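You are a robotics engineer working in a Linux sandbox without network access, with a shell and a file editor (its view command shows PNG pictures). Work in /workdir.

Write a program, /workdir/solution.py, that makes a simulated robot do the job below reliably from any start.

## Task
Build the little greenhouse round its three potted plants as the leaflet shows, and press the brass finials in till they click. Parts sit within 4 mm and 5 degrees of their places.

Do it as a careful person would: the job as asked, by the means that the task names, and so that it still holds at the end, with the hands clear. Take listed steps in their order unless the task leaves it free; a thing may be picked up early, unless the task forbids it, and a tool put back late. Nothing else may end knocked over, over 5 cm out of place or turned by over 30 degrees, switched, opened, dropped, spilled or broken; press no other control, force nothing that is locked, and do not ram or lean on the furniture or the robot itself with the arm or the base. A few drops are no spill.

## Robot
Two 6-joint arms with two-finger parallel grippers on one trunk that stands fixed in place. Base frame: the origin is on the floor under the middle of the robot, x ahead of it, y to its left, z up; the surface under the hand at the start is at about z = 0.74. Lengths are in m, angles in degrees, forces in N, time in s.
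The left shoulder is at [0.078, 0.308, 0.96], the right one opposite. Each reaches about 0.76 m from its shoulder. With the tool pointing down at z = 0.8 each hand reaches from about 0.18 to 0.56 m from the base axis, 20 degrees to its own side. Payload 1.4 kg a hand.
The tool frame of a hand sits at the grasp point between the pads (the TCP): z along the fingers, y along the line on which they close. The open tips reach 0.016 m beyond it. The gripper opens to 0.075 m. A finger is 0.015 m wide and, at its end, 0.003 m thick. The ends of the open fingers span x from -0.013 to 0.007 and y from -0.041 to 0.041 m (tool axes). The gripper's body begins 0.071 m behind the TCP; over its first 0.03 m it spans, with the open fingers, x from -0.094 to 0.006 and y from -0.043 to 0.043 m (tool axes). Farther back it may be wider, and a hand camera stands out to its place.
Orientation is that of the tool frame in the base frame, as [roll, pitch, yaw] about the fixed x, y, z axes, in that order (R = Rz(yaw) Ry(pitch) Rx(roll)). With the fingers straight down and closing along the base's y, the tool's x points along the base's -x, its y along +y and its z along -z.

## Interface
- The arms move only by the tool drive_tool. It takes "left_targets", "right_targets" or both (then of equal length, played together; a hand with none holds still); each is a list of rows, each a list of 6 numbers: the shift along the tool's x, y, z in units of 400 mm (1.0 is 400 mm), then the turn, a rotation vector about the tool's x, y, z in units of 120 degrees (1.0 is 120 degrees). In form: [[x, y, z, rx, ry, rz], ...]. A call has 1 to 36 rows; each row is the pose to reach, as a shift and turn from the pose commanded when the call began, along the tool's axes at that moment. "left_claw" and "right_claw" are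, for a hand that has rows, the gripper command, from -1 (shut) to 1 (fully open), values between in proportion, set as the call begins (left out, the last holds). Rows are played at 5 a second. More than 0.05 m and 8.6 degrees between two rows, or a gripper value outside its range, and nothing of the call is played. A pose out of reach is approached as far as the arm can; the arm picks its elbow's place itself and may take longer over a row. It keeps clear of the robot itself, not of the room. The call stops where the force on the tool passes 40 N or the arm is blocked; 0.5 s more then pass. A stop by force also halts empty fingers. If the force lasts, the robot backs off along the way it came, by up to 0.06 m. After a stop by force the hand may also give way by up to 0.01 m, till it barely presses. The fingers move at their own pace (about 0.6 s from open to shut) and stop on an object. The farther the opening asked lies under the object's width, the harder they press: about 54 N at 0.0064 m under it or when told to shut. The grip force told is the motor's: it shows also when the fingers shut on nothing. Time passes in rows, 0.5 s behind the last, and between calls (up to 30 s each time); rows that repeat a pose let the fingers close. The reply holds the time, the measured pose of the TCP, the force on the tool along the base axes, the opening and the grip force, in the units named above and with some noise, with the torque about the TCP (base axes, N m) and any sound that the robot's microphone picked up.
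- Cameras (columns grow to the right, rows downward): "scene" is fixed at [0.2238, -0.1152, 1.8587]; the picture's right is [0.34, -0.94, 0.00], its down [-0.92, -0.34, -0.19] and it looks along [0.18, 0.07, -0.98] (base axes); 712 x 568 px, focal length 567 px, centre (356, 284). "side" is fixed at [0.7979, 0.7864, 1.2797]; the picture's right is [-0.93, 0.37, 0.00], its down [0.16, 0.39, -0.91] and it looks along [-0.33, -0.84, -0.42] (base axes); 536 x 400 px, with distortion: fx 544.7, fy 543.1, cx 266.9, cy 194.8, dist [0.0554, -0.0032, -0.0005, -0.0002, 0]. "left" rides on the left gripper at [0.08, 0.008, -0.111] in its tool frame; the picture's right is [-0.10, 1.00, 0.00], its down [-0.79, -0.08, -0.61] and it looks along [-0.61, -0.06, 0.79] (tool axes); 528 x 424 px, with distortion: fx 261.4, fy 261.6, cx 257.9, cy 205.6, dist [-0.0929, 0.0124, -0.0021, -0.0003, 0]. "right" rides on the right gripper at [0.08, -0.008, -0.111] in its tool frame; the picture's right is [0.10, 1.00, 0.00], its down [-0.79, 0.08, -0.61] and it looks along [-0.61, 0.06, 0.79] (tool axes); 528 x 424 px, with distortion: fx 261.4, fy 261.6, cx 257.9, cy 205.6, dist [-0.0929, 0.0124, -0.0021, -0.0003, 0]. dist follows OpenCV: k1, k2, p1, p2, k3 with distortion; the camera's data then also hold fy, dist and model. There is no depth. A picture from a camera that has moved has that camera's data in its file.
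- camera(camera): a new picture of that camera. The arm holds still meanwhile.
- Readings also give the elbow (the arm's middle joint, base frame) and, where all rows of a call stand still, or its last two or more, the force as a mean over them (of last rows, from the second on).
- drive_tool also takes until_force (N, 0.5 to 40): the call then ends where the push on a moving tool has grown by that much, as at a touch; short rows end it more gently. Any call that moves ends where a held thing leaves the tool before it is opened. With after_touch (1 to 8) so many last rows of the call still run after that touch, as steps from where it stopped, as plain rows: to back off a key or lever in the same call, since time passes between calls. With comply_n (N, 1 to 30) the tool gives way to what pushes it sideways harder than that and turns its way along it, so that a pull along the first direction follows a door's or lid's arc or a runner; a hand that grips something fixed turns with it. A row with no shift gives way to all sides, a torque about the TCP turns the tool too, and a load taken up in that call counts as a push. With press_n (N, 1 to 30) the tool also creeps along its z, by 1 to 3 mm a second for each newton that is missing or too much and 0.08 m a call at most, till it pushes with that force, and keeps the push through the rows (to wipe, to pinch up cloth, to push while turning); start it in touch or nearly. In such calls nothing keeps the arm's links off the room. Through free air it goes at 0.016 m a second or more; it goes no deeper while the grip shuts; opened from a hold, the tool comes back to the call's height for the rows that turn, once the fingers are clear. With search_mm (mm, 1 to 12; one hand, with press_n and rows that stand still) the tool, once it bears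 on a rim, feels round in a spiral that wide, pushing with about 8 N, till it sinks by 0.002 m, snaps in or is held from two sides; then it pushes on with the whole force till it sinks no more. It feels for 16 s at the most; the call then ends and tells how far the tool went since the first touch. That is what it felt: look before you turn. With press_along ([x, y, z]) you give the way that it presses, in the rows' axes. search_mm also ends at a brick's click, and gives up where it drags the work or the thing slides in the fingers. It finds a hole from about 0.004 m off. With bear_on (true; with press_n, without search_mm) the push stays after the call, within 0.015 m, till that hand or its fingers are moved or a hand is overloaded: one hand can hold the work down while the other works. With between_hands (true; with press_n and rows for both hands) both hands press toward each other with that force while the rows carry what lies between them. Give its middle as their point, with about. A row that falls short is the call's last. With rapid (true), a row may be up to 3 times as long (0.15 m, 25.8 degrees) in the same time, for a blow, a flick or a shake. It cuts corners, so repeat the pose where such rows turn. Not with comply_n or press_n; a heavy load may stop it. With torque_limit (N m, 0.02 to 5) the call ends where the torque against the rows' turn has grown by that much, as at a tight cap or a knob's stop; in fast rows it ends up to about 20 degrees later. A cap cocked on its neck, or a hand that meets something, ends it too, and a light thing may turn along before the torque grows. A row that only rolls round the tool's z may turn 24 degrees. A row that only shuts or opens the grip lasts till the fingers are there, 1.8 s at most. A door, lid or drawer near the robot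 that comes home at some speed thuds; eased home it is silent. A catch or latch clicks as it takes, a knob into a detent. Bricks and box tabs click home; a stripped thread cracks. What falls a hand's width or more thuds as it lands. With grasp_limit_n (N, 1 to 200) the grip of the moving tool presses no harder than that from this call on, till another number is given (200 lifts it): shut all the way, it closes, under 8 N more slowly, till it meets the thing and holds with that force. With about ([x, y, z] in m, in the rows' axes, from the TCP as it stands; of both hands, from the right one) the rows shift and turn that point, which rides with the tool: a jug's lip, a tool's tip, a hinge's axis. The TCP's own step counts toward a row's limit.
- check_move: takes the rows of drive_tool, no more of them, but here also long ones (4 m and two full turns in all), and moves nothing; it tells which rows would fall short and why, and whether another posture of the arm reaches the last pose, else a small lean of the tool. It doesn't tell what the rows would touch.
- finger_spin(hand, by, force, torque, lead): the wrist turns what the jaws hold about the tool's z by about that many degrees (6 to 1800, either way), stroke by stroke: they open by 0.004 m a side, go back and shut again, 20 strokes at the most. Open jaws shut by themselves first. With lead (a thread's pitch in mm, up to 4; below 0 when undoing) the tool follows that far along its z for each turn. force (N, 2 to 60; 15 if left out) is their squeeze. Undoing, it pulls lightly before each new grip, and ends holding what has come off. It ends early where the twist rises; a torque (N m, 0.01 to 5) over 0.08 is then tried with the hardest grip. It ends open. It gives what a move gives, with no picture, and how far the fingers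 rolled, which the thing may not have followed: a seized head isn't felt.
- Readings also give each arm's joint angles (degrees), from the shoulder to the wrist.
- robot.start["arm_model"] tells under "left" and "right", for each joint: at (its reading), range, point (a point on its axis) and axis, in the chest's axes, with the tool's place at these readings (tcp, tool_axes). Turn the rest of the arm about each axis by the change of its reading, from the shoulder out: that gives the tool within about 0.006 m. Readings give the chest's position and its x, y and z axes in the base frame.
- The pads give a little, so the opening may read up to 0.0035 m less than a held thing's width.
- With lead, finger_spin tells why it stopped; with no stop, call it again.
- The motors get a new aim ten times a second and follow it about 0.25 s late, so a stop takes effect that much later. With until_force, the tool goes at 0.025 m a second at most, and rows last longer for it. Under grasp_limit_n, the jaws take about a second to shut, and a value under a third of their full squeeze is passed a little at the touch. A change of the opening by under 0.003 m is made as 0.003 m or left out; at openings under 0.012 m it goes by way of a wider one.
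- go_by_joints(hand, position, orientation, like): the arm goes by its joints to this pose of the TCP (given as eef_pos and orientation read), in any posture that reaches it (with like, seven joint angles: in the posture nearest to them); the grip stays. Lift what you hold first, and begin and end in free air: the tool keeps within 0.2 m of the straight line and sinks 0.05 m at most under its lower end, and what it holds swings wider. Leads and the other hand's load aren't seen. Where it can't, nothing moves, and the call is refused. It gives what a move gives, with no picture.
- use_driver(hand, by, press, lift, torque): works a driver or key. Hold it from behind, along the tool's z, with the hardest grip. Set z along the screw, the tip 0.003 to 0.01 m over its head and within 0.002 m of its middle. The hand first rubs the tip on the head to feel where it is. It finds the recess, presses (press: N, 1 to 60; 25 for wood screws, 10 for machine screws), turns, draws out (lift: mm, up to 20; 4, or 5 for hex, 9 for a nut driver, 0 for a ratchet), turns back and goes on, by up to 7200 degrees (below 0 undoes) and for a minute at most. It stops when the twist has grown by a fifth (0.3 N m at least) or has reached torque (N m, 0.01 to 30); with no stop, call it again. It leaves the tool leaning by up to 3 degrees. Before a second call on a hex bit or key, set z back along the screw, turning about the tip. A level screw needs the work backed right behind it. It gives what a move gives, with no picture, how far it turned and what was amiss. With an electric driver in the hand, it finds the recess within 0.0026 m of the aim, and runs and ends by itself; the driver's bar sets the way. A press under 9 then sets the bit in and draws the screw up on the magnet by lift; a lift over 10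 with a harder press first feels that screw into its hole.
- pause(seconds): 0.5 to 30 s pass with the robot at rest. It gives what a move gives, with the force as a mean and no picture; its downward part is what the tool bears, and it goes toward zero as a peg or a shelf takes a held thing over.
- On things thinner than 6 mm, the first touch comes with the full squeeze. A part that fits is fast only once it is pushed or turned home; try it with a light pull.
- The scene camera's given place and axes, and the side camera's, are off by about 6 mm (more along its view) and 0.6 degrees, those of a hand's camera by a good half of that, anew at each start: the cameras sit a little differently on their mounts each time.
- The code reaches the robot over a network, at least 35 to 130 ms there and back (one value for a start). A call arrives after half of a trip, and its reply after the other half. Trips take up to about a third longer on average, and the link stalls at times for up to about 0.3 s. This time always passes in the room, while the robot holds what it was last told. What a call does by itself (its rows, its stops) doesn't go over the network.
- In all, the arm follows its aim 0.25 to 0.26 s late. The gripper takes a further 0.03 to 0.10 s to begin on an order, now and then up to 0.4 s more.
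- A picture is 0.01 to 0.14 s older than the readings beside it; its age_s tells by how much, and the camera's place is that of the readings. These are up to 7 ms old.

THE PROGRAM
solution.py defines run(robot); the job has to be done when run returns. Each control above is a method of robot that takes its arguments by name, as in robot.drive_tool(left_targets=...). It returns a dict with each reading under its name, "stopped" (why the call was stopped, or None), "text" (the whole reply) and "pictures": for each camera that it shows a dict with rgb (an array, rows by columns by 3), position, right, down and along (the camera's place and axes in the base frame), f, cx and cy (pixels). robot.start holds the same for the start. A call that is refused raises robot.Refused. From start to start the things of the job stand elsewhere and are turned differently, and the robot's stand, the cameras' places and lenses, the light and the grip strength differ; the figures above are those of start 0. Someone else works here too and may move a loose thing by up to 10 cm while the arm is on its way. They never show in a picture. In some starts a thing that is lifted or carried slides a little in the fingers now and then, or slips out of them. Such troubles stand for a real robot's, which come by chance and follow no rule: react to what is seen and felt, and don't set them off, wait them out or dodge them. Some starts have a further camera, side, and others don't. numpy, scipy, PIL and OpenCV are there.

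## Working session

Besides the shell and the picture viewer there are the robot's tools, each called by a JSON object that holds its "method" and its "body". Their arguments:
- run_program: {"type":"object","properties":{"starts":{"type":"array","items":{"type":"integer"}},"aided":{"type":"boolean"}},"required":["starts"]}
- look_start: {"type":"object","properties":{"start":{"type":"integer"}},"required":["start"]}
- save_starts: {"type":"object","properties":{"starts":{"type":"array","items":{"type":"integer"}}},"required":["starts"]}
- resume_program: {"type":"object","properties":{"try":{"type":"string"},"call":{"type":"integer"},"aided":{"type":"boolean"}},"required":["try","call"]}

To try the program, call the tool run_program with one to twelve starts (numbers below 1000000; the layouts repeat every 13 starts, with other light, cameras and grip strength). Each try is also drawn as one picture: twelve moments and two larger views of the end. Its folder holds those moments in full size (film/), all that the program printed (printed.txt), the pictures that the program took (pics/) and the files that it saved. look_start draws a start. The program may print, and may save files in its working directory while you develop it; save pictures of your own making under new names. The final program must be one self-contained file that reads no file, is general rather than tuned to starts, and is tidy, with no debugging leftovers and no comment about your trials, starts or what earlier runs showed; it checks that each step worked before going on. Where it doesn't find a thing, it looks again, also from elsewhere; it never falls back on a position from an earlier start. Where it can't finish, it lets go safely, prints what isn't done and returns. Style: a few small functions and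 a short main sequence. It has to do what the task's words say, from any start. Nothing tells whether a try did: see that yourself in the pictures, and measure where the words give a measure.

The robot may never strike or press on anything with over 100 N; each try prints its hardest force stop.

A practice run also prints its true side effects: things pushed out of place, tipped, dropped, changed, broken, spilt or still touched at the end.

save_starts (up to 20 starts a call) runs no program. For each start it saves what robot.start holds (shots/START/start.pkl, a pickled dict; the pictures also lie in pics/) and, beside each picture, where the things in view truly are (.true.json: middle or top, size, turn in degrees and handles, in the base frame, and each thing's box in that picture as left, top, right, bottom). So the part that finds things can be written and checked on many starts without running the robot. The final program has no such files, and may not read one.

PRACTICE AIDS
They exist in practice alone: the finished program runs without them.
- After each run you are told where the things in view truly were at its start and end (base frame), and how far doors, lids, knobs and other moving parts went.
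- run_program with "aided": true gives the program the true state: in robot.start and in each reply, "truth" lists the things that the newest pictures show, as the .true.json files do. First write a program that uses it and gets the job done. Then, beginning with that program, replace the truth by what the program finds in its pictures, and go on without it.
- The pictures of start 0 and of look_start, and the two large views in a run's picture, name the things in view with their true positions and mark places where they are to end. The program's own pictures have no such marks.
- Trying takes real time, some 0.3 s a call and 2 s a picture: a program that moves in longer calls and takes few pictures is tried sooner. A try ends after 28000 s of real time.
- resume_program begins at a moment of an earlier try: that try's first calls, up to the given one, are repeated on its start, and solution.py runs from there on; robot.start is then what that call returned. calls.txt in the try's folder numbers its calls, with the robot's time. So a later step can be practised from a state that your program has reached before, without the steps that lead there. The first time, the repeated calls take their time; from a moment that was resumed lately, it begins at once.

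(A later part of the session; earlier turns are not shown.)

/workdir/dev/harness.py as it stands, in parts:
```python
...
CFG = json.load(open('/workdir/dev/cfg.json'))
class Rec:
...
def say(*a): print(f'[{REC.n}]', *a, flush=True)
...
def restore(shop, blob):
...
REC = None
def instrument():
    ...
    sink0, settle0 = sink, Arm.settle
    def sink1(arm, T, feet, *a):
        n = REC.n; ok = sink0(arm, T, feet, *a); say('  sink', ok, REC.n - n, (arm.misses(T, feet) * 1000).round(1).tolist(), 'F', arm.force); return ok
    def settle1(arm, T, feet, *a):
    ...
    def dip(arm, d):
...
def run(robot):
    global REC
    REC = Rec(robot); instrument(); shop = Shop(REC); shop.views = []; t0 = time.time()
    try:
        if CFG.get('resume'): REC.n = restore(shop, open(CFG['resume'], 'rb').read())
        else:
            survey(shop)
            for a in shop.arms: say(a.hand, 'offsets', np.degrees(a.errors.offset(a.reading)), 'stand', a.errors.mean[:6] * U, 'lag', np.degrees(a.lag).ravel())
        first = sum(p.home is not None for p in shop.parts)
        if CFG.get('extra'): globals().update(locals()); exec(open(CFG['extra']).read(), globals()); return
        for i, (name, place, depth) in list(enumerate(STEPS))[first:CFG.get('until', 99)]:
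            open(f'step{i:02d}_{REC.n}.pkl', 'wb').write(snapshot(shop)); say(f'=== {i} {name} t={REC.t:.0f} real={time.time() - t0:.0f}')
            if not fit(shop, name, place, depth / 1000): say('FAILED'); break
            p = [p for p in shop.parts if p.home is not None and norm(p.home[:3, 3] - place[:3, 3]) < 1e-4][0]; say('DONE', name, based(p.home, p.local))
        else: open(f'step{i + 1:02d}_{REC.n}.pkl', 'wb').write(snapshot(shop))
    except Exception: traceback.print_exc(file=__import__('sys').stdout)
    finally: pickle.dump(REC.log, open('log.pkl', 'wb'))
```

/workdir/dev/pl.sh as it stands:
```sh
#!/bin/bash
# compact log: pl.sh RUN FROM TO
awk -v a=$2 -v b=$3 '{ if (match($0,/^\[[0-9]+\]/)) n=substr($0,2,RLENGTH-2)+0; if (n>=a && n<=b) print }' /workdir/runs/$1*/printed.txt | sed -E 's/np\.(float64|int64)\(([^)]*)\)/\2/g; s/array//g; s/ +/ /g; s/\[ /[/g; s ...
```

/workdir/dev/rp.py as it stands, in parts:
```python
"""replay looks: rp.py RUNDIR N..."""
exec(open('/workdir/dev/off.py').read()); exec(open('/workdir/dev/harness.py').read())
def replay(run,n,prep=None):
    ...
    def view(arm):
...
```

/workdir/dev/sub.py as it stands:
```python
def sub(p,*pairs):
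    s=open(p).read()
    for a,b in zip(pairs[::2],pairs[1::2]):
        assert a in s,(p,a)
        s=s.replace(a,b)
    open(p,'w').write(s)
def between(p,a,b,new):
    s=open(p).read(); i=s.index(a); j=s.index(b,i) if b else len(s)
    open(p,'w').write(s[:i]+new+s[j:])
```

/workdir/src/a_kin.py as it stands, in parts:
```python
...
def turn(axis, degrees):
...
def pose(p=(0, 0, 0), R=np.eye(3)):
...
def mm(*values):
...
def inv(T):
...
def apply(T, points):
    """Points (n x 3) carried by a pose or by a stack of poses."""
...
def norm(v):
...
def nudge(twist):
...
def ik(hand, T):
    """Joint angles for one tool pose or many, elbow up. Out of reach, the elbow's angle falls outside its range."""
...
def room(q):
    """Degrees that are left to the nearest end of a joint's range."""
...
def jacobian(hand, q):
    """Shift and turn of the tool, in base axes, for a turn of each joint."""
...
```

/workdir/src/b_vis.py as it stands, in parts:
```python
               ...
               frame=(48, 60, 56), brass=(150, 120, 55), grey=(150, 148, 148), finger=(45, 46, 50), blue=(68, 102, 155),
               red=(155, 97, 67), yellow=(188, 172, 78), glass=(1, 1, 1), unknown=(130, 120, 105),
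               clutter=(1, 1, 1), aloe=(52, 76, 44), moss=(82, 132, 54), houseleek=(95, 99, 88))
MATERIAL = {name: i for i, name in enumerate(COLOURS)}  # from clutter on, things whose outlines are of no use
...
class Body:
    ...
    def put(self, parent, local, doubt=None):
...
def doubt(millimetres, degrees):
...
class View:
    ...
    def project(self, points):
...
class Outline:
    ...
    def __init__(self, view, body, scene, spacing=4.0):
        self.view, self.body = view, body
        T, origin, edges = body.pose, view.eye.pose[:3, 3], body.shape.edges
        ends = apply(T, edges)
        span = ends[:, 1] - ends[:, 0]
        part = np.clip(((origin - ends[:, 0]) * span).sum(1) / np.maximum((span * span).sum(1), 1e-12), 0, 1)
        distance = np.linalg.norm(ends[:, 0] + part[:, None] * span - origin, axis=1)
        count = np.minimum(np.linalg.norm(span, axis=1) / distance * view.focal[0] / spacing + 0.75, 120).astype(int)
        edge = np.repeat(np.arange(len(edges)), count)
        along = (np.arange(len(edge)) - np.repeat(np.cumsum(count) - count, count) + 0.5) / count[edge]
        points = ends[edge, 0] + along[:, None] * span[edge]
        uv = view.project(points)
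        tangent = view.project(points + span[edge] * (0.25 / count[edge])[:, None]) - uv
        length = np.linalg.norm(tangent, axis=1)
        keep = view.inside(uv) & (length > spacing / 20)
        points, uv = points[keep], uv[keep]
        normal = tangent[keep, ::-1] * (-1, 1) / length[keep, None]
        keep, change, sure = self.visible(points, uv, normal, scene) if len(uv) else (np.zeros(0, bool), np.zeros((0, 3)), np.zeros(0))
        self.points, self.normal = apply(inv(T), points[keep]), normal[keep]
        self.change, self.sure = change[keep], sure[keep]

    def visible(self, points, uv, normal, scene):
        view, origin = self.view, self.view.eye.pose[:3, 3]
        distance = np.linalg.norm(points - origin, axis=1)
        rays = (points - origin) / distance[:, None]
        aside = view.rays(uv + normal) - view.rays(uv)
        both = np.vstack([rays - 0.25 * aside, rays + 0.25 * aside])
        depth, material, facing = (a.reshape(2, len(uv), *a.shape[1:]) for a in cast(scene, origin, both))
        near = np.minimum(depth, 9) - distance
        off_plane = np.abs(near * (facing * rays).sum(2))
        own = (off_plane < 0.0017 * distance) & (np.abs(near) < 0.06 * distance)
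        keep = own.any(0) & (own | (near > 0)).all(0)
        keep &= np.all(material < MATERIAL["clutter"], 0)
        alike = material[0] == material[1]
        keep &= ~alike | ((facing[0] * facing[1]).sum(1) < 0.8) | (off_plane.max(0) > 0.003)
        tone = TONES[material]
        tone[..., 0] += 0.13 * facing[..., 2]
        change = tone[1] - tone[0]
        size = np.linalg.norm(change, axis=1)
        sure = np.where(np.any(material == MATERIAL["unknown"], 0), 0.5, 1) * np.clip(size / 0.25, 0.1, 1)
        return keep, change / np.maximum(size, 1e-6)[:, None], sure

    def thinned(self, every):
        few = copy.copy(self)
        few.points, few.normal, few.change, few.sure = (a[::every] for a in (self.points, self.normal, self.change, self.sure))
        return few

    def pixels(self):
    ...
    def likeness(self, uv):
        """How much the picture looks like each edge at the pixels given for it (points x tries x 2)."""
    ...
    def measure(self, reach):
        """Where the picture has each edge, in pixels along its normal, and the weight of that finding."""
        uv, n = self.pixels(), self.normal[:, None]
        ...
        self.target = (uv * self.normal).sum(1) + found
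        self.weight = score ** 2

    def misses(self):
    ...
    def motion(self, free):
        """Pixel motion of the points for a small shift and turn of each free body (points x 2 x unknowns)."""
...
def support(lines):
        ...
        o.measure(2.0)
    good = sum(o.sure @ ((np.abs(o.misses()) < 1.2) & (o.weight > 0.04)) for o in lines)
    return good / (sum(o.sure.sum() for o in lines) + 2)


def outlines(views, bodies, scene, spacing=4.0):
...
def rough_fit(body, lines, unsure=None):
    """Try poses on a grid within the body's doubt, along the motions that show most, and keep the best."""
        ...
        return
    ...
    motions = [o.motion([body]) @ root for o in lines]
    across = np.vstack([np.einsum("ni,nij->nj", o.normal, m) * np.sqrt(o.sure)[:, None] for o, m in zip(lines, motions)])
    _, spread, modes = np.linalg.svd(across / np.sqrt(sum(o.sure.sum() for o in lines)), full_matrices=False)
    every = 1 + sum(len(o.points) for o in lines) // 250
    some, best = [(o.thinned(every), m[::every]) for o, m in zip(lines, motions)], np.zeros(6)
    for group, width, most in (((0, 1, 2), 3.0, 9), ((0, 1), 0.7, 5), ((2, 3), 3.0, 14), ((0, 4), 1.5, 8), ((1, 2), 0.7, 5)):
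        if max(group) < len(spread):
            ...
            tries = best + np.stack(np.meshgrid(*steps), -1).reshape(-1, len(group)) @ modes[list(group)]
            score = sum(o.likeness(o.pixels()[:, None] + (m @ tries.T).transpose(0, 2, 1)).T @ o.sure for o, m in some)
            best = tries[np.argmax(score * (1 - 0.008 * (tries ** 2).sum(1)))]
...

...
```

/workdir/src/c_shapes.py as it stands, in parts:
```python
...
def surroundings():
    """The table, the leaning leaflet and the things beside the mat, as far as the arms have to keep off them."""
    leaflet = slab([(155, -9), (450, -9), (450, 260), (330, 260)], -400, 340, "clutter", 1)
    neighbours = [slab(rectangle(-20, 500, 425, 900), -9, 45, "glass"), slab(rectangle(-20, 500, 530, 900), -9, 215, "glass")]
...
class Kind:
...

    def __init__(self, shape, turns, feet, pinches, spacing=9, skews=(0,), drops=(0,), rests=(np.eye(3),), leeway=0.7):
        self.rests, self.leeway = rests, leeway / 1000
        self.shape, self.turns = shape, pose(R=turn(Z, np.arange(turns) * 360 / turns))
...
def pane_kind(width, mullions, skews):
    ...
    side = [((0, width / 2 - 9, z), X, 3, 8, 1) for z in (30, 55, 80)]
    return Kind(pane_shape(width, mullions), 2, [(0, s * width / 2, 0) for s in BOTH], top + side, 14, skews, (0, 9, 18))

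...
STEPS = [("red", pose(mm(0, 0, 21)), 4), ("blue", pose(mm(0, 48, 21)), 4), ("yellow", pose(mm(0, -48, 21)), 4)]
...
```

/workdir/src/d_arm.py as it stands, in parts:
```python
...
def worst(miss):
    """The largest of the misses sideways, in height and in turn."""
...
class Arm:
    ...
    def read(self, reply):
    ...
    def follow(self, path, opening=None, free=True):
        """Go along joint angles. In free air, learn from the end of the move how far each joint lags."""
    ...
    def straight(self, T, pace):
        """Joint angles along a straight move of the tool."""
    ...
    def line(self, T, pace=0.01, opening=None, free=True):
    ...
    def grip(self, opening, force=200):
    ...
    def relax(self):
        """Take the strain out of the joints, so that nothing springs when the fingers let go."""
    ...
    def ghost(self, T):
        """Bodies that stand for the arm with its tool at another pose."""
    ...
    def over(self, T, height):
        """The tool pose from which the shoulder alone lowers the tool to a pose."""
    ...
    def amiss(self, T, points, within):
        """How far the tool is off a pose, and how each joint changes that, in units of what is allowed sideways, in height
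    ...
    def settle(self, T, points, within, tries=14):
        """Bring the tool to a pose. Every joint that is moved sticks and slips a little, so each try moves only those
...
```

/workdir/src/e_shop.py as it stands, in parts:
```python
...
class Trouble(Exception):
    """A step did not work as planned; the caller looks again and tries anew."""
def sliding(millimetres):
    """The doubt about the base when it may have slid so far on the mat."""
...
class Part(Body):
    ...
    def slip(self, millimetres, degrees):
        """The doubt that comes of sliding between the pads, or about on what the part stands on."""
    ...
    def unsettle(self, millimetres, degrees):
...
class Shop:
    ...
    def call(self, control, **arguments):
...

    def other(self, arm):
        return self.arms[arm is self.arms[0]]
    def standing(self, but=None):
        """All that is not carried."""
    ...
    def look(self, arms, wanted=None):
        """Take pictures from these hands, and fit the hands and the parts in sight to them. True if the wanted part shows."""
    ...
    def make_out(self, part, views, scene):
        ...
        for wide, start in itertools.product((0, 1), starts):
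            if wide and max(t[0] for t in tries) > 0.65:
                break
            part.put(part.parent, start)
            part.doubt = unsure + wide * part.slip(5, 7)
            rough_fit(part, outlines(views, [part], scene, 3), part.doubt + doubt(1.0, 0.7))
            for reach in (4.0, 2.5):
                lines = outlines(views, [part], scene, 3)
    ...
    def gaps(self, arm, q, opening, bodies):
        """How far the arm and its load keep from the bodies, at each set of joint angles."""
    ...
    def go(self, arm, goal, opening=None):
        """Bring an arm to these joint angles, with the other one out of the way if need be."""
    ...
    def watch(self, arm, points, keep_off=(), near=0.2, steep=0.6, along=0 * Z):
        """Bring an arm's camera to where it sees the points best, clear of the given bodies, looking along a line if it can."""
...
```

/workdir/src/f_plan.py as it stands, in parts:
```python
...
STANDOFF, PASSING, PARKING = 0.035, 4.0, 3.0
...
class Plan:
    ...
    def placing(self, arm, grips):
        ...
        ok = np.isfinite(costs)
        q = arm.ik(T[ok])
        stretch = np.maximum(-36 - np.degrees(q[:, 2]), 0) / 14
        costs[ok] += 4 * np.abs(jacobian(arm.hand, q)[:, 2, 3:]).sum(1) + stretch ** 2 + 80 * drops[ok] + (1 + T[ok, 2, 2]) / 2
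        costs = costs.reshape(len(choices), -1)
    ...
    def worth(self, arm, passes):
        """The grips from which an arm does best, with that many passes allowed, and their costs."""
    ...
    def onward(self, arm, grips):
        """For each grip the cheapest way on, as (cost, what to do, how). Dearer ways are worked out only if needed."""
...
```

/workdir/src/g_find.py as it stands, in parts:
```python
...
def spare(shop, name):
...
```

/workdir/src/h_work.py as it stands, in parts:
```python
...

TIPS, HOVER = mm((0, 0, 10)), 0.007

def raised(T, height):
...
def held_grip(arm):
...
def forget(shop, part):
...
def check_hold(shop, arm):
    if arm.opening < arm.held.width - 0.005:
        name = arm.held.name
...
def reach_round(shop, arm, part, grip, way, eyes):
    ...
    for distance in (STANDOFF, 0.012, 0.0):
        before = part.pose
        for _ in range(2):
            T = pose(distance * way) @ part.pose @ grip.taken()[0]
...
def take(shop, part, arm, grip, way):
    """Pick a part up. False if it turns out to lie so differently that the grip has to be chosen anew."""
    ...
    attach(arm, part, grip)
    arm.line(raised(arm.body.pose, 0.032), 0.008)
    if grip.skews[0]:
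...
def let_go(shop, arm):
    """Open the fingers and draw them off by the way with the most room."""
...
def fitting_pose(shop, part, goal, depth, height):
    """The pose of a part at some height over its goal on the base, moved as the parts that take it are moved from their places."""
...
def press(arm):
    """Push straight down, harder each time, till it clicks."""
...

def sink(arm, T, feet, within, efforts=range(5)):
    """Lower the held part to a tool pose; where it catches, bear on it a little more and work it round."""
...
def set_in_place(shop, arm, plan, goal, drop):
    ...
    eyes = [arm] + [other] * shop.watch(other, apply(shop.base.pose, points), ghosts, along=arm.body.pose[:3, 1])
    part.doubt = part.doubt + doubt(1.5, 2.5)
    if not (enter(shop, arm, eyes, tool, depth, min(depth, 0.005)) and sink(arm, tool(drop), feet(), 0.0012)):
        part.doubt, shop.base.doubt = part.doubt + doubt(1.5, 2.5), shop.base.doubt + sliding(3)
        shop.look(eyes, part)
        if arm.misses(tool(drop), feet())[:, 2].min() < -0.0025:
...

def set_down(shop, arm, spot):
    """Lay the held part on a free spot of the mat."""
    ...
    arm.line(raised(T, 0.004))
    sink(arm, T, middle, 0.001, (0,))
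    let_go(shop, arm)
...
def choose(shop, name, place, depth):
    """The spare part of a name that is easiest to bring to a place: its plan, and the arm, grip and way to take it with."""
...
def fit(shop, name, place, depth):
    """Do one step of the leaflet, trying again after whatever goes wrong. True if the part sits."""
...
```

View /tmp/a.jpg

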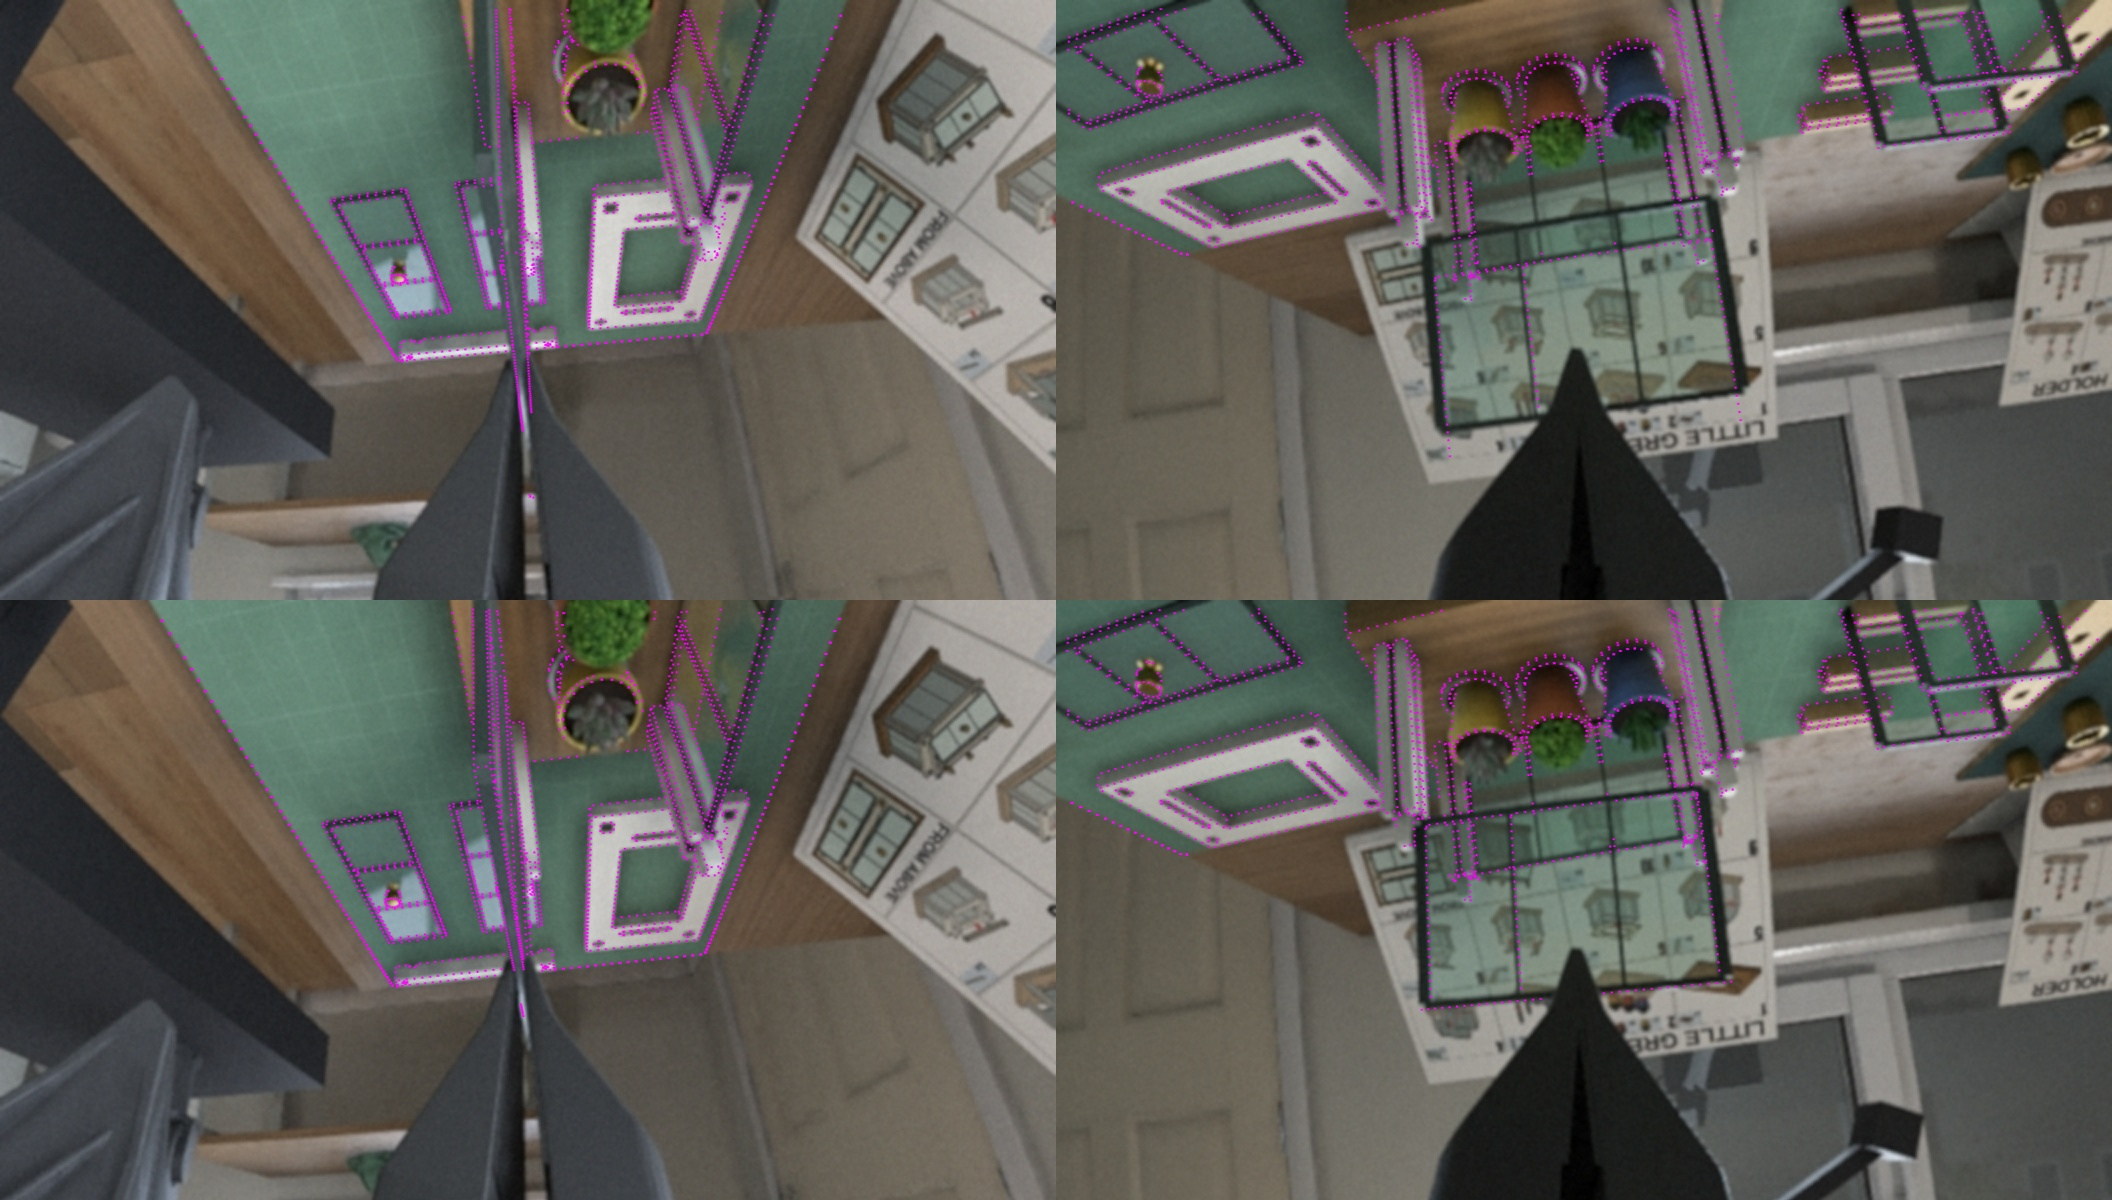

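```bash
cd /workdir && python -c "
import pickle,numpy as np
np.set_printoptions(precision=1,suppress=True,linewidth=200)
L=pickle.load(open('runs/018_start1/log.pkl','rb'))
for n,name,k,r in L:
    if 363<=n<=369 or 318<=n<=324:
        t=k.get('left_targets')
        print(n,len(t) if t else '',{a:b for a,b in k.items() if 'targets' not in a}, 't',r['time'], np.array(r['left_eef_pos'])*1000, 'F',r['left_force'],r['left_opening'],r['left_grasp_force'])
"; bash dev/pl.sh 018 309 309
cat > /tmp/e.py <<'E'
exec(open('/workdir/dev/sub.py').read())
sub('src/b_vis.py','glass=(1, 1, 1), unknown=(130, 120, 105),','glass=(1, 1, 1), unknown=(130, 120, 105), paper=(165, 160, 150),',
'np.any(material == MATERIAL["unknown"], 0)','np.any(material >= MATERIAL["unknown"], 0)',
'''        self.change, self.sure = change[keep], sure[keep]
''','''        self.change, self.sure = change[keep], sure[keep]
        self.share = 1 / np.maximum(0.5 * (norm(uv[keep, None] - uv[keep]) < 0.9 * spacing).sum(1), 1)
        self.worth = self.sure * self.share
''',
'few.points, few.normal, few.change, few.sure = (a[::every] for a in (self.points, self.normal, self.change, self.sure))',
'''for name in ("points", "normal", "change", "sure", "worth"):
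            setattr(few, name, getattr(self, name)[::every])''',
'self.weight = score ** 2','self.found, self.weight = score > 0.2, self.share * score ** 2',
'''    good = sum(o.sure @ ((np.abs(o.misses()) < 1.2) & (o.weight > 0.04)) for o in lines)
    return good / (sum(o.sure.sum() for o in lines) + 2)''','''    good = sum(o.worth @ ((np.abs(o.misses()) < 1.2) & o.found) for o in lines)
    return good / (sum(o.worth.sum() for o in lines) + 2)''',
'np.sqrt(o.sure)[:, None]','np.sqrt(o.worth)[:, None]','np.sqrt(sum(o.sure.sum() for o in lines))','np.sqrt(sum(o.worth.sum() for o in lines))','.T @ o.sure for','.T @ o.worth for',
'((0, 1, 2), 3.0, 9)','((0, 1, 2), 3.0, 11)')
sub('src/c_shapes.py','-400, 340, "clutter", 1)','-400, 340, "paper", 1)')
sub('src/e_shop.py','part.slip(5, 7)','part.slip(6, 7)')
sub('dev/rp.py','o.sure.sum()','o.worth.sum()')
E
python /tmp/e.py; python dev/rp.py 018 371 376 391 358 362 328 343 356 470 480 490 220 228 248 208 | sed 's/np.float64//g'
```

```text
318 3 {} t 500.0 [515.4 216.2 844.6] F [5.6, 0.8, -0.9] 0.0211 0.0
319 2 {} t 500.9 [514.7 215.8 841.4] F [1.4, 0.6, -0.6] 0.0211 0.0
320 2 {} t 501.9 [518.4 219.4 841.3] F [1.6, -0.2, -0.2] 0.0211 0.1
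321 2 {} t 503.1 [516.4 217.8 841. ] F [2.6, 1.1, -0.6] 0.0211 0.1
322 2 {} t 504.1 [515.1 216.8 841.8] F [2.4, 0.6, 0.2] 0.0211 0.1
323 2 {'grasp_limit_n': 200, 'left_claw': -1.0} t 505.3 [516.2 216.1 841.8] F [1.8, 1.5, -0.3] 0.0021 56.1
324 6 {} t 507.1 [513.8 216.3 871.9] F [-0.5, -0.6, -2.3] 0.0021 55.8
363 3 {} t 566.5 [567.4 211.9 843.4] F [-1.5, 0.7, 0.8] 0.0241 0.0
364 6 {'grasp_limit_n': 8, 'left_claw': -1.0} t 569.3 [565.  211.9 843. ] F [-2.1, 0.9, 2.2] 0.0029 9.2
365 5 {} t 570.9 [565.4 212.8 874.1] F [-4.8, 0.3, -0.8] 0.0027 6.7
366 2 {'grasp_limit_n': 200, 'left_claw': -1.0} t 571.9 [565.4 212.8 874.2] F [-0.5, -0.1, 0.4] 0.0018 56.0
367  {} t 577.1 [565.4 212.7 874.2] F [0.2, -0.2, 0.2] 0.0018 56.0
368 18 {} t 581.3 [412.4 -12.1 996.1] F [-0.5, 1.1, 0.7] 0.0018 55.3
369  {'right_claw': -1.0} t 586.4 [412.8 -12.3 995.4] F [-0.9, 0.7, 0.4] 0.0018 56.4
[309] look l [-0.1 0.3 -0.3] r [-0.6 0.1 -0.2] post 0.80 [-0.2 -0.2 0.4 -0.1 0.1 -0.3]
[309] DONE post [-0.2 0.2 0.4 0.1 0.1 -0.3]
[309] === 7 wide t=484 real=125
[309] take ('wide', 'left', 'at', ([57.8, 225. , 0.1]), 'tilt', 52.0, 'skew', 0, ([0 , 6.3, 92.9]))
371 wide 0.71 [((0.43), 152), ((0.86), 275)] [  0.2  -3.4 -15.3   0.1   1.6  -0.6] 1.6s
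376 wide 0.53 [((0.63), 240), ((0.44), 292)] [-0.3 -3.3 -7.5  3.5 -0.1  0.4] 1.5s
391 wide 0.77 [((0.63), 245), ((0.89), 294)] [  2.   -2.7 -13.4  -1.   -1.5   1.2] 1.6s
358 wide 0.68 [((0.68), 133)] [-0.2  0.  -0.1  0.   0.3 -0. ] 0.7s
362 wide 0.75 [((0.75), 196)] [ 0.   0.1  0.1 -0.1 -0.  -0. ] 0.7s
328 wide 0.65 [((0.4), 237), ((0.85), 287)] [ 0.  -1.3 -0.2  0.1 -0.1 -0. ] 1.0s
343 wide 0.67 [((0.45), 240), ((0.84), 298)] [ 0.  -0.6  0.1  0.1 -0.1  0. ] 0.9s
356 wide 0.74 [(0.0, 0), ((0.75), 248)] [ 0.1  0.1 -0.5  0.1 -0.   0.6] 1.0s
470 narrow 0.82 [((0.78), 102), ((0.84), 203)] [ 0.1 -0.   0.3 -0.1 -0.1 -0. ] 0.8s
480 narrow 0.83 [((0.83), 113), ((0.82), 205)] [ 0.  -0.   0.   0.   0.1 -0. ] 0.7s
490 narrow 0.76 [((0.86), 65), ((0.77), 203)] [ 1.   3.8 -0.2  2.1  0.3  1.9] 1.1s
220 post 0.85 [((0.89), 266), ((0.67), 77)] [ 0.2  0.3 -0.7 -0.7 -0.1  0.1] 1.0s
228 post 0.85 [((0.88), 272), ((0.72), 73)] [-0.  -0.1 -0.1 -0.  -0.   0. ] 0.9s
248 post 0.79 [((0.81), 221), ((0.75), 110)] [ 0.1  0.   0.4  0.  -0.1 -0. ] 0.9s
208 post 0.88 [((0.88), 187)] [-0.  -0.1  0.2  0.1  0.1 -0.2] 0.3s
```

```bash
cd /workdir && cat > /tmp/e.py <<'E'
exec(open('/workdir/dev/sub.py').read())
between('src/b_vis.py','''    some, best = [(o.thinned''','''

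def fine_fit''',
'''    some, best = [(o.thinned(every), m[::every]) for o, m in zip(lines, motions)], np.zeros((1, 6))
    for group, width, most, keep in (((0, 1, 2), 3.0, 11, 40), ((0, 1, 2), 0.18, 2, 6), ((3, 4), 3.0, 8, 3), ((0, 1, 2), 0.5, 3, 1)):
        if max(group) < len(spread):
            steps = [np.linspace(-width, width, 2 * int(min(width * spread[k] / 0.7, most)) + 1) * (width * spread[k] > 0.7) for k in group]
            tries = (best[:, None] + np.stack(np.meshgrid(*steps), -1).reshape(-1, len(group)) @ modes[list(group)]).reshape(-1, 6)
            score = sum(o.likeness(o.pixels()[:, None] + (m @ tries.T).transpose(0, 2, 1)).T @ o.worth for o, m in some)
            best = tries[np.argsort(score * (0.008 * (tries ** 2).sum(1) - 1))[:keep]]
    body.local = body.local @ nudge(root @ best[0])
''')
E
python /tmp/e.py; python dev/rp.py 018 376 371 391 401 414 432 358 362 328 343 356 470 480 490 220 228 248 208 | sed 's/np.float64//g'
```

```text
376 wide 0.54 [((0.61), 241), ((0.45), 291)] [-0.3 -3.5 -7.1  3.3 -0.1  0.4] 1.6s
371 wide 0.54 [((0.34), 168), ((0.64), 271)] [ 0.4 -3.2  2.2  0.   1.6 -0.8] 1.7s
391 wide 0.52 [((0.43), 207), ((0.6), 257)] [ 1.5 -2.5  2.3 -0.9  0.1  2.2] 1.8s
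401 wide 0.46 [((0.6), 238), ((0.35), 279)] [-0.  -1.1 -0.6  1.1  0.1  0.3] 1.6s
414 wide 0.55 [((0.6), 217), ((0.5), 236)] [ 2.7 -1.4 -2.7 -0.6 -1.2  1.3] 1.9s
432 wide 0.76 [((0.65), 241), ((0.87), 235)] [ 2.  -0.6 -9.4  0.  -1.6 -0.1] 1.7s
358 wide 0.68 [((0.68), 134)] [-0.2  0.  -0.1  0.   0.3 -0. ] 0.7s
362 wide 0.75 [((0.75), 196)] [ 0.   0.1  0.1 -0.1 -0.  -0. ] 0.6s
328 wide 0.65 [((0.4), 237), ((0.85), 287)] [ 0.  -1.3 -0.2  0.1 -0.1 -0. ] 1.1s
343 wide 0.67 [((0.45), 240), ((0.83), 298)] [ 0.  -0.6  0.1  0.1 -0.1  0. ] 0.9s
356 wide 0.74 [(0.0, 0), ((0.75), 249)] [ 0.1  0.1 -0.4  0.1 -0.   0.6] 1.1s
470 narrow 0.82 [((0.78), 102), ((0.84), 203)] [ 0.1 -0.   0.3 -0.1 -0.1 -0. ] 1.0s
480 narrow 0.83 [((0.83), 113), ((0.82), 205)] [ 0.  -0.   0.   0.   0.1 -0. ] 0.8s
490 narrow 0.83 [((0.86), 65), ((0.81), 194)] [ 1.1  3.8 -0.3  2.   0.3  2. ] 1.3s
220 post 0.85 [((0.89), 266), ((0.67), 77)] [ 0.2  0.3 -0.7 -0.7 -0.1  0.1] 1.2s
228 post 0.85 [((0.88), 272), ((0.72), 73)] [-0.  -0.1 -0.1 -0.  -0.   0. ] 1.0s
248 post 0.80 [((0.81), 222), ((0.75), 110)] [ 0.1  0.   0.4  0.  -0.1 -0. ] 1.1s
208 post 0.88 [((0.88), 187)] [ 0.  -0.1  0.2  0.2  0.1 -0.2] 0.4s
```

```bash
cd /workdir && cat > /tmp/t.py <<'E'
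__name__='x'
exec(open('/workdir/dev/rp.py').read())
run='/workdir/runs/018_start1'
def mo(self,part,views,scene):
    L=outlines(views,[part],scene,3)
    D=part.doubt+part.slip(6,7)+doubt(1,.7);root=np.linalg.cholesky(D)
    M=[o.motion([part]) for o in L]
    across=np.vstack([np.einsum("ni,nij->nj",o.normal,m@root)*np.sqrt(o.worth)[:,None] for o,m in zip(L,M)])
    _,sp,modes=np.linalg.svd(across/np.sqrt(sum(o.worth.sum() for o in L)),full_matrices=False)
    print(sp);print((root@modes.T).T*U)
    for z in range(2,-20,-2):
        t=np.array([.2,-3.4,z+.7,.1,1.6,-.6])/U
        print(z,[round(float(o.likeness((o.pixels()+m@t)[:,None])[:,0]@o.worth),1) for o,m in zip(L,M)],[round(float(o.likeness(o.view.project(apply(part.pose@nudge(t),o.points))[:,None])[:,0]@o.worth),1) for o in L])
Shop.make_out=mo
replay(run,371)
E
python /tmp/t.py
```

```text
[8.9 5.2 3.9 3.  1.9 1.3]
[[ 0.8 -2.4 -0.2 -0.7  2.1 -1.7]
 [ 0.2 12.9 -0.2  5.6  0.5 -0.2]
 [ 0.  -1.1 -3.3 -4.2  0.4  0.3]
 [-0.3  1.2 -5.4  2.9 -0.2 -0.1]
 [ 0.1 -0.4  0.1  0.6  1.7  2.4]
 [-2.  -0.1  0.6 -0.3  1.  -0.6]]
2 [41.4, 58.9] [40.7, 59.0]
0 [42.3, 52.7] [41.5, 52.7]
-2 [43.2, 54.1] [42.2, 54.0]
-4 [43.8, 52.2] [42.5, 52.2]
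-6 [45.0, 52.1] [42.2, 52.1]
-8 [46.7, 53.8] [42.0, 53.7]
-10 [48.9, 54.5] [42.0, 54.4]
-12 [50.6, 56.1] [42.5, 55.8]
-14 [51.1, 64.7] [43.3, 63.1]
-16 [50.8, 88.7] [44.1, 88.2]
-18 [50.0, 71.0] [44.5, 76.4]
371 wide 0.48 [(np.float64(0.41), 276), (np.float64(0.53), 266)] [ 0.6 -3.1 -1.2  0.  -0.2  0.2] 1.0s
```

```bash
cd /workdir && cat > /tmp/e.py <<'E'
exec(open('/workdir/dev/sub.py').read())
sub('src/e_shop.py','''            rough_fit(part, outlines(views, [part], scene, 3), part.doubt + doubt(1.0, 0.7))
''','''            for unknown in [part.slip(6, 7) + doubt(0.1, 0.1)] * wide + [unsure + doubt(1.0, 0.7)]:
                rough_fit(part, outlines(views, [part], scene, 3), unknown)
''')
E
python /tmp/e.py; python dev/rp.py 018 376 371 391 401 414 432 358 362 328 343 356 470 480 490 220 228 248 208 | sed 's/np.float64//g'
```

```text
376 wide 0.75 [((0.59), 258), ((0.89), 286)] [ -0.3  -2.7 -14.5   4.   -0.4   0.2] 1.7s
371 wide 0.74 [((0.58), 257), ((0.87), 288)] [  0.4  -3.3 -15.3   0.1  -0.3   0. ] 1.8s
391 wide 0.77 [((0.63), 245), ((0.88), 294)] [  2.   -2.7 -13.4  -1.   -1.5   1.2] 1.9s
401 wide 0.79 [((0.65), 249), ((0.9), 285)] [ -0.1  -0.  -13.1   3.5  -0.5   0. ] 1.6s
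414 wide 0.77 [((0.63), 243), ((0.88), 266)] [  3.1  -1.7 -12.2  -0.4  -2.    0.7] 1.7s
432 wide 0.76 [((0.65), 241), ((0.86), 235)] [ 2.  -0.6 -9.3  0.  -1.6 -0.1] 1.6s
358 wide 0.68 [((0.68), 134)] [-0.2  0.  -0.1  0.   0.3 -0. ] 0.6s
362 wide 0.75 [((0.75), 196)] [ 0.   0.1  0.1 -0.1 -0.  -0. ] 0.6s
328 wide 0.65 [((0.4), 237), ((0.85), 287)] [ 0.  -1.3 -0.2  0.1 -0.1 -0. ] 1.0s
343 wide 0.67 [((0.45), 240), ((0.83), 298)] [ 0.  -0.6  0.1  0.1 -0.1  0. ] 0.8s
356 wide 0.74 [(0.0, 0), ((0.75), 249)] [ 0.1  0.1 -0.4  0.1 -0.   0.6] 1.0s
470 narrow 0.82 [((0.78), 102), ((0.84), 203)] [ 0.1 -0.   0.3 -0.1 -0.1 -0. ] 0.9s
480 narrow 0.83 [((0.83), 113), ((0.82), 205)] [ 0.  -0.   0.   0.   0.1 -0. ] 0.7s
490 narrow 0.83 [((0.86), 65), ((0.81), 194)] [ 1.1  3.8 -0.3  2.   0.3  2. ] 1.2s
220 post 0.85 [((0.89), 266), ((0.67), 77)] [ 0.2  0.3 -0.7 -0.7 -0.1  0.1] 1.1s
228 post 0.85 [((0.88), 272), ((0.72), 73)] [-0.  -0.1 -0.1 -0.  -0.   0. ] 1.0s
248 post 0.80 [((0.81), 222), ((0.75), 110)] [ 0.1  0.   0.4  0.  -0.1 -0. ] 1.1s
208 post 0.88 [((0.88), 187)] [ 0.  -0.1  0.2  0.2  0.1 -0.2] 0.4s
```

```bash
cd /workdir && cat > /tmp/e.py <<'E'
exec(open('/workdir/dev/sub.py').read())
sub('src/e_shop.py','max(t[0] for t in tries) > 0.65','max(t[0] for t in tries) > 0.72',
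'''    def other(self, arm):''','''    def jolt(self, millimetres):
        """Allow for the base having slid on the mat."""
        self.base.doubt = self.base.doubt + sliding(millimetres)

    def other(self, arm):''')
sub('src/c_shapes.py','rests=(np.eye(3),), leeway=0.7):','rests=(np.eye(3),), leeway=0.7, slots=None):',
'self.rests, self.leeway = rests, leeway / 1000','self.rests, self.leeway, self.slots = rests, leeway / 1000, slots',
'14, skews, (0, 9, 18))','14, skews, (0, 9, 18), slots=0.1)')
sub('src/f_plan.py','''        q = arm.ik(T[ok])
        stretch = np.maximum(-36 - np.degrees(q[:, 2]), 0) / 14
''','''        q = arm.ik(pose((self.depth - drops[ok])[:, None] * Z) @ T[ok])
        stretch = np.maximum(-36 - np.degrees(q[:, 2]), 0) / 14
''')
between('src/h_work.py','def sink(','def set_down(','''def height_left(arm, T, feet):
    return -arm.misses(T, feet)[:, 2].min()


def sink(arm, T, feet, within, caught=0, most=3):
    """Lower the held part to a tool pose in short moves; where it catches, bear on it a little more and work it round."""
    while (left := height_left(arm, T, feet)) > within and caught <= most:
        step = min(left, 0.003 if caught else 0.008)
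        path = arm.straight(raised(T, left - step - 0.001 - 0.002 * caught), 0.004)
        if caught:
            J = np.linalg.inv(jacobian(arm.hand, path[-1])[:3, :3])
            ring = (turn(Z, np.arange(0, 720, 45)) @ X) * np.r_[np.linspace(0.4, 1, 8), np.linspace(1, 0, 8)][:, None] * 0.0007 * caught
            path = np.vstack([path, path[-1] + np.c_[ring @ J.T, np.zeros((len(ring), 3))]])
        arm.follow(path, free=False)
        caught = caught + 1 if left - height_left(arm, T, feet) < step / 3 else 0
    return left <= within


def see_held(shop, eyes, part):
    if not (shop.look(eyes, part) or shop.look(eyes, part)):
        raise Trouble(f"the {part.name} does not show in the hand")


def enter(shop, arm, eyes, tool, depth):
    """Line the held part up over its opening and dip it in; where it meets the rim, lift it and try anew."""
    part, bite = arm.held, min(depth, 0.005)
    within = (part.kind.leeway, 0.003, 0.022)
    for attempt in range(7):
        guess = pose(min(attempt // 2, 1) * shop.random.normal(size=3) * (0.0006, 0.0006, 0))
        for _ in range(4):
            feet, T = part.feet(), arm.over(guess @ tool(depth), HOVER)
            if worst(arm.amiss(T, feet, within)[0]) < 1.3:
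                break
            near = norm(arm.misses(T, feet)).max() < 0.005
            if arm.settle(T, feet, within) and near:
                break
            see_held(shop, eyes, part)
        feet, T = part.feet(), tool(depth - bite)
        for more in (0, 0.002, 0.004):
            arm.dip(more + height_left(arm, T, feet))
            if height_left(arm, T, feet) < bite / 2:
                return True
        if sink(arm, T, feet, bite / 2, 1, 2):
            return True
        arm.line(arm.over(tool(depth), HOVER + 0.002), 0.004, free=False)
        part.unsettle(1.5, 2)
        shop.jolt(1.5)
        see_held(shop, eyes, part)
    return False


def lower(shop, arm, eyes, tool, height):
    """Bring a part that has entered its opening down to a height, and see that it has truly got there."""
    part = arm.held
    for _ in range(3):
        sink(arm, tool(height), part.feet(), 0.0012)
        arm.relax()
        part.unsettle(1.5, 2)
        shop.jolt(1.5)
        shop.look(eyes, part)
        miss = arm.misses(tool(height), part.feet())
        if norm(miss[:, :2]).max() > 0.004 or miss[:, 2].min() > -0.0025:
            break
    return norm(miss[:, :2]).max() <= 0.004 and miss[:, 2].min() > -0.0025


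def guide_in(shop, arm, eyes, tool, depth, drop):
    """Take the held part from over its opening to where it is let go. A pane is held loosely once it runs in its slots."""
    slots = arm.held.kind.slots
    if not enter(shop, arm, eyes, tool, depth) or (slots and not enter(shop, arm, eyes, tool, slots)):
        return False
    if slots:
        arm.grip(0.0, LOOSELY)
    return all(lower(shop, arm, eyes, tool, height) for height in ([slots * 0.6] if slots else []) + [drop])


def highest(shop, arm, T, heights):
    """The tool pose raised by the first of these heights that the arm reaches with room to spare."""
    poses = raised(T, np.array(heights)[:, None])
    q = arm.ik(poses)
    easy = (arm.room(q) > 2) & (shop.gaps(arm, q, arm.opening, shop.standing()) > 0.01)
    return poses[easy.argmax() if easy.any() else -1]


def set_in_place(shop, arm, plan, goal, drop):
    """Line the held part up over its place under both cameras, lower it in and let go. True if it then sits right."""
    part, other, depth = arm.held, shop.other(arm), plan.depth
    tool = lambda height: fitting_pose(shop, part, goal, depth, height) @ inv(part.local)
    shop.go(arm, arm.ik(highest(shop, arm, tool(depth), (0.03, 0.022, 0.015))))
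    check_hold(shop, arm)
    points = np.vstack([apply(raised(goal, depth + h), part.kind.feet) for h in (0, 0.012)] + [apply(raised(goal, depth), part.shape.middle)])
    ghosts = arm.bodies + [b for h in (0, depth / 2) for b in arm.ghost(tool(h))] + arm.ghost(tool(0) @ pose(-STANDOFF * Z))
    eyes, feet = [arm] + [other] * shop.watch(other, apply(shop.base.pose, points), ghosts, along=arm.body.pose[:3, 1]), part.feet()
    part.unsettle(2.5, 3.5)
    see_held(shop, eyes, part)
    if norm(part.feet() - feet).max() > 0.006:
        return False
    if not guide_in(shop, arm, eyes, tool, depth, drop):
        arm.line(tool(depth + 0.015), 0.006, free=False)
        arm.grip(0.0)
        shop.jolt(3)
        raise Trouble(f"the {part.name} does not go in")
    if part.name == "finial":
        press(arm)
    let_go(shop, arm)
    part.put(shop.base, inv(shop.base.pose) @ fitting_pose(shop, part, goal, depth, 0), doubt(1.5, 1.5))
    shop.jolt(1.5)
    if not shop.look(eyes, part):
        forget(shop, part)
        raise Trouble(f"the {part.name} is not at its place")
    corners = part.shape.corners
    if norm(apply(part.local, corners) - apply(goal, corners)).max() < 0.004:
        part.home = goal
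    return part.home is not None


''')
sub('src/h_work.py','TIPS, HOVER = mm((0, 0, 10)), 0.007','TIPS, HOVER, LOOSELY = mm((0, 0, 10)), 0.007, 8',
'if arm.opening < arm.held.width - 0.005:','if arm.opening < max(arm.held.width - 0.005, 0.0009):',
'arm.line(raised(arm.body.pose, 0.032), 0.008)','arm.line(highest(shop, arm, arm.body.pose, (0.05, 0.04, 0.032)), 0.008)',
'sink(arm, T, middle, 0.001, (0,))','sink(arm, T, middle, 0.001, most=0)',
'''    part.doubt = part.doubt + doubt(1.5, 2.5)
    if not (shop.look([other, arm], part) or shop.look([other, arm], part)):
        raise Trouble(f"the {part.name} does not show in the hand")
''','''    part.unsettle(2.5, 3.5)
    see_held(shop, [other, arm], part)
''',
'''        before = part.pose
        for _ in range(2):''','''        for _ in range(2):''')
sub('dev/harness.py','''        if CFG.get('resume'): REC.n = restore(shop, open(CFG['resume'], 'rb').read())
''','''        if robot.start['time'] > 0:
            import glob
            ds = [(f, pickle.load(open(f, 'rb'))) for f in sorted(glob.glob('/workdir/runs/*/step*.pkl'), reverse=True)]
            f, d = min(ds, key=lambda x: round(sum(norm(r[4] - a.reading) for r, a in zip(x[1]['arms'], shop.arms)), 2))
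            print('resume', f); REC.n = restore(shop, pickle.dumps(d))
''','''    def sink1(arm, T, feet, *a):
        n = REC.n; ok = sink0(arm, T, feet, *a); say('  sink', ok, REC.n - n, (arm.misses(T, feet) * 1000).round(1).tolist(), 'F', arm.force); return ok''',
'''    def sink1(arm, T, feet, *a, **k):
        n = REC.n; ok = sink0(arm, T, feet, *a, **k); say('  sink', ok, REC.n - n, (arm.misses(T, feet)[[0, -1][:len(feet)]] * 1000).round(1).tolist(), 'F', arm.force); return ok''',
"if not fit(shop, name, place, depth / 1000): say('FAILED'); break","if not fit(shop, name, place, depth / 1000): say('FAILED'); break",
"        else: open(f'step{i + 1:02d}","        else: open(f'step{i + 1:02d}")
E
python /tmp/e.py
cat > dev/x6.py <<'E'
name,place,depth=STEPS[8]
plan,fst=choose(shop,name,place,depth/1000); arm=fst[0]
while not take(shop,plan.part,*fst): plan,fst=choose(shop,name,place,depth/1000); arm=fst[0]
part=arm.held;other=shop.other(arm)
_,what,(goal,drop)=plan.onward(arm,held_grip(arm))[0]
depth=depth/1000
tool = lambda height: fitting_pose(shop, part, goal, depth, height) @ inv(part.local)
shop.go(arm, arm.ik(highest(shop, arm, tool(depth), (0.03, 0.022, 0.015))))
points = np.vstack([apply(raised(goal, depth + h), part.kind.feet) for h in (0, 0.012)] + [apply(raised(goal, depth), part.shape.middle)])
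eyes=[arm] + [other] * shop.watch(other, apply(shop.base.pose, points), arm.bodies, along=arm.body.pose[:3, 1])
part.unsettle(2.5,3.5);shop.look(eyes,part);shop.look(eyes,part)
for f in (12,8,5,3,2):
    arm.grip(0.0,f); r=shop.call('pause',seconds=5); say('grip',f,r[arm.hand+'_opening'],r[arm.hand+'_grasp_force'])
    part.unsettle(1.5,2);shop.look(eyes,part)
E
echo '{"extra":"/workdir/dev/x6.py"}' > dev/cfg.json; python dev/build.py dev/harness.py
```

```text
(no output)
```

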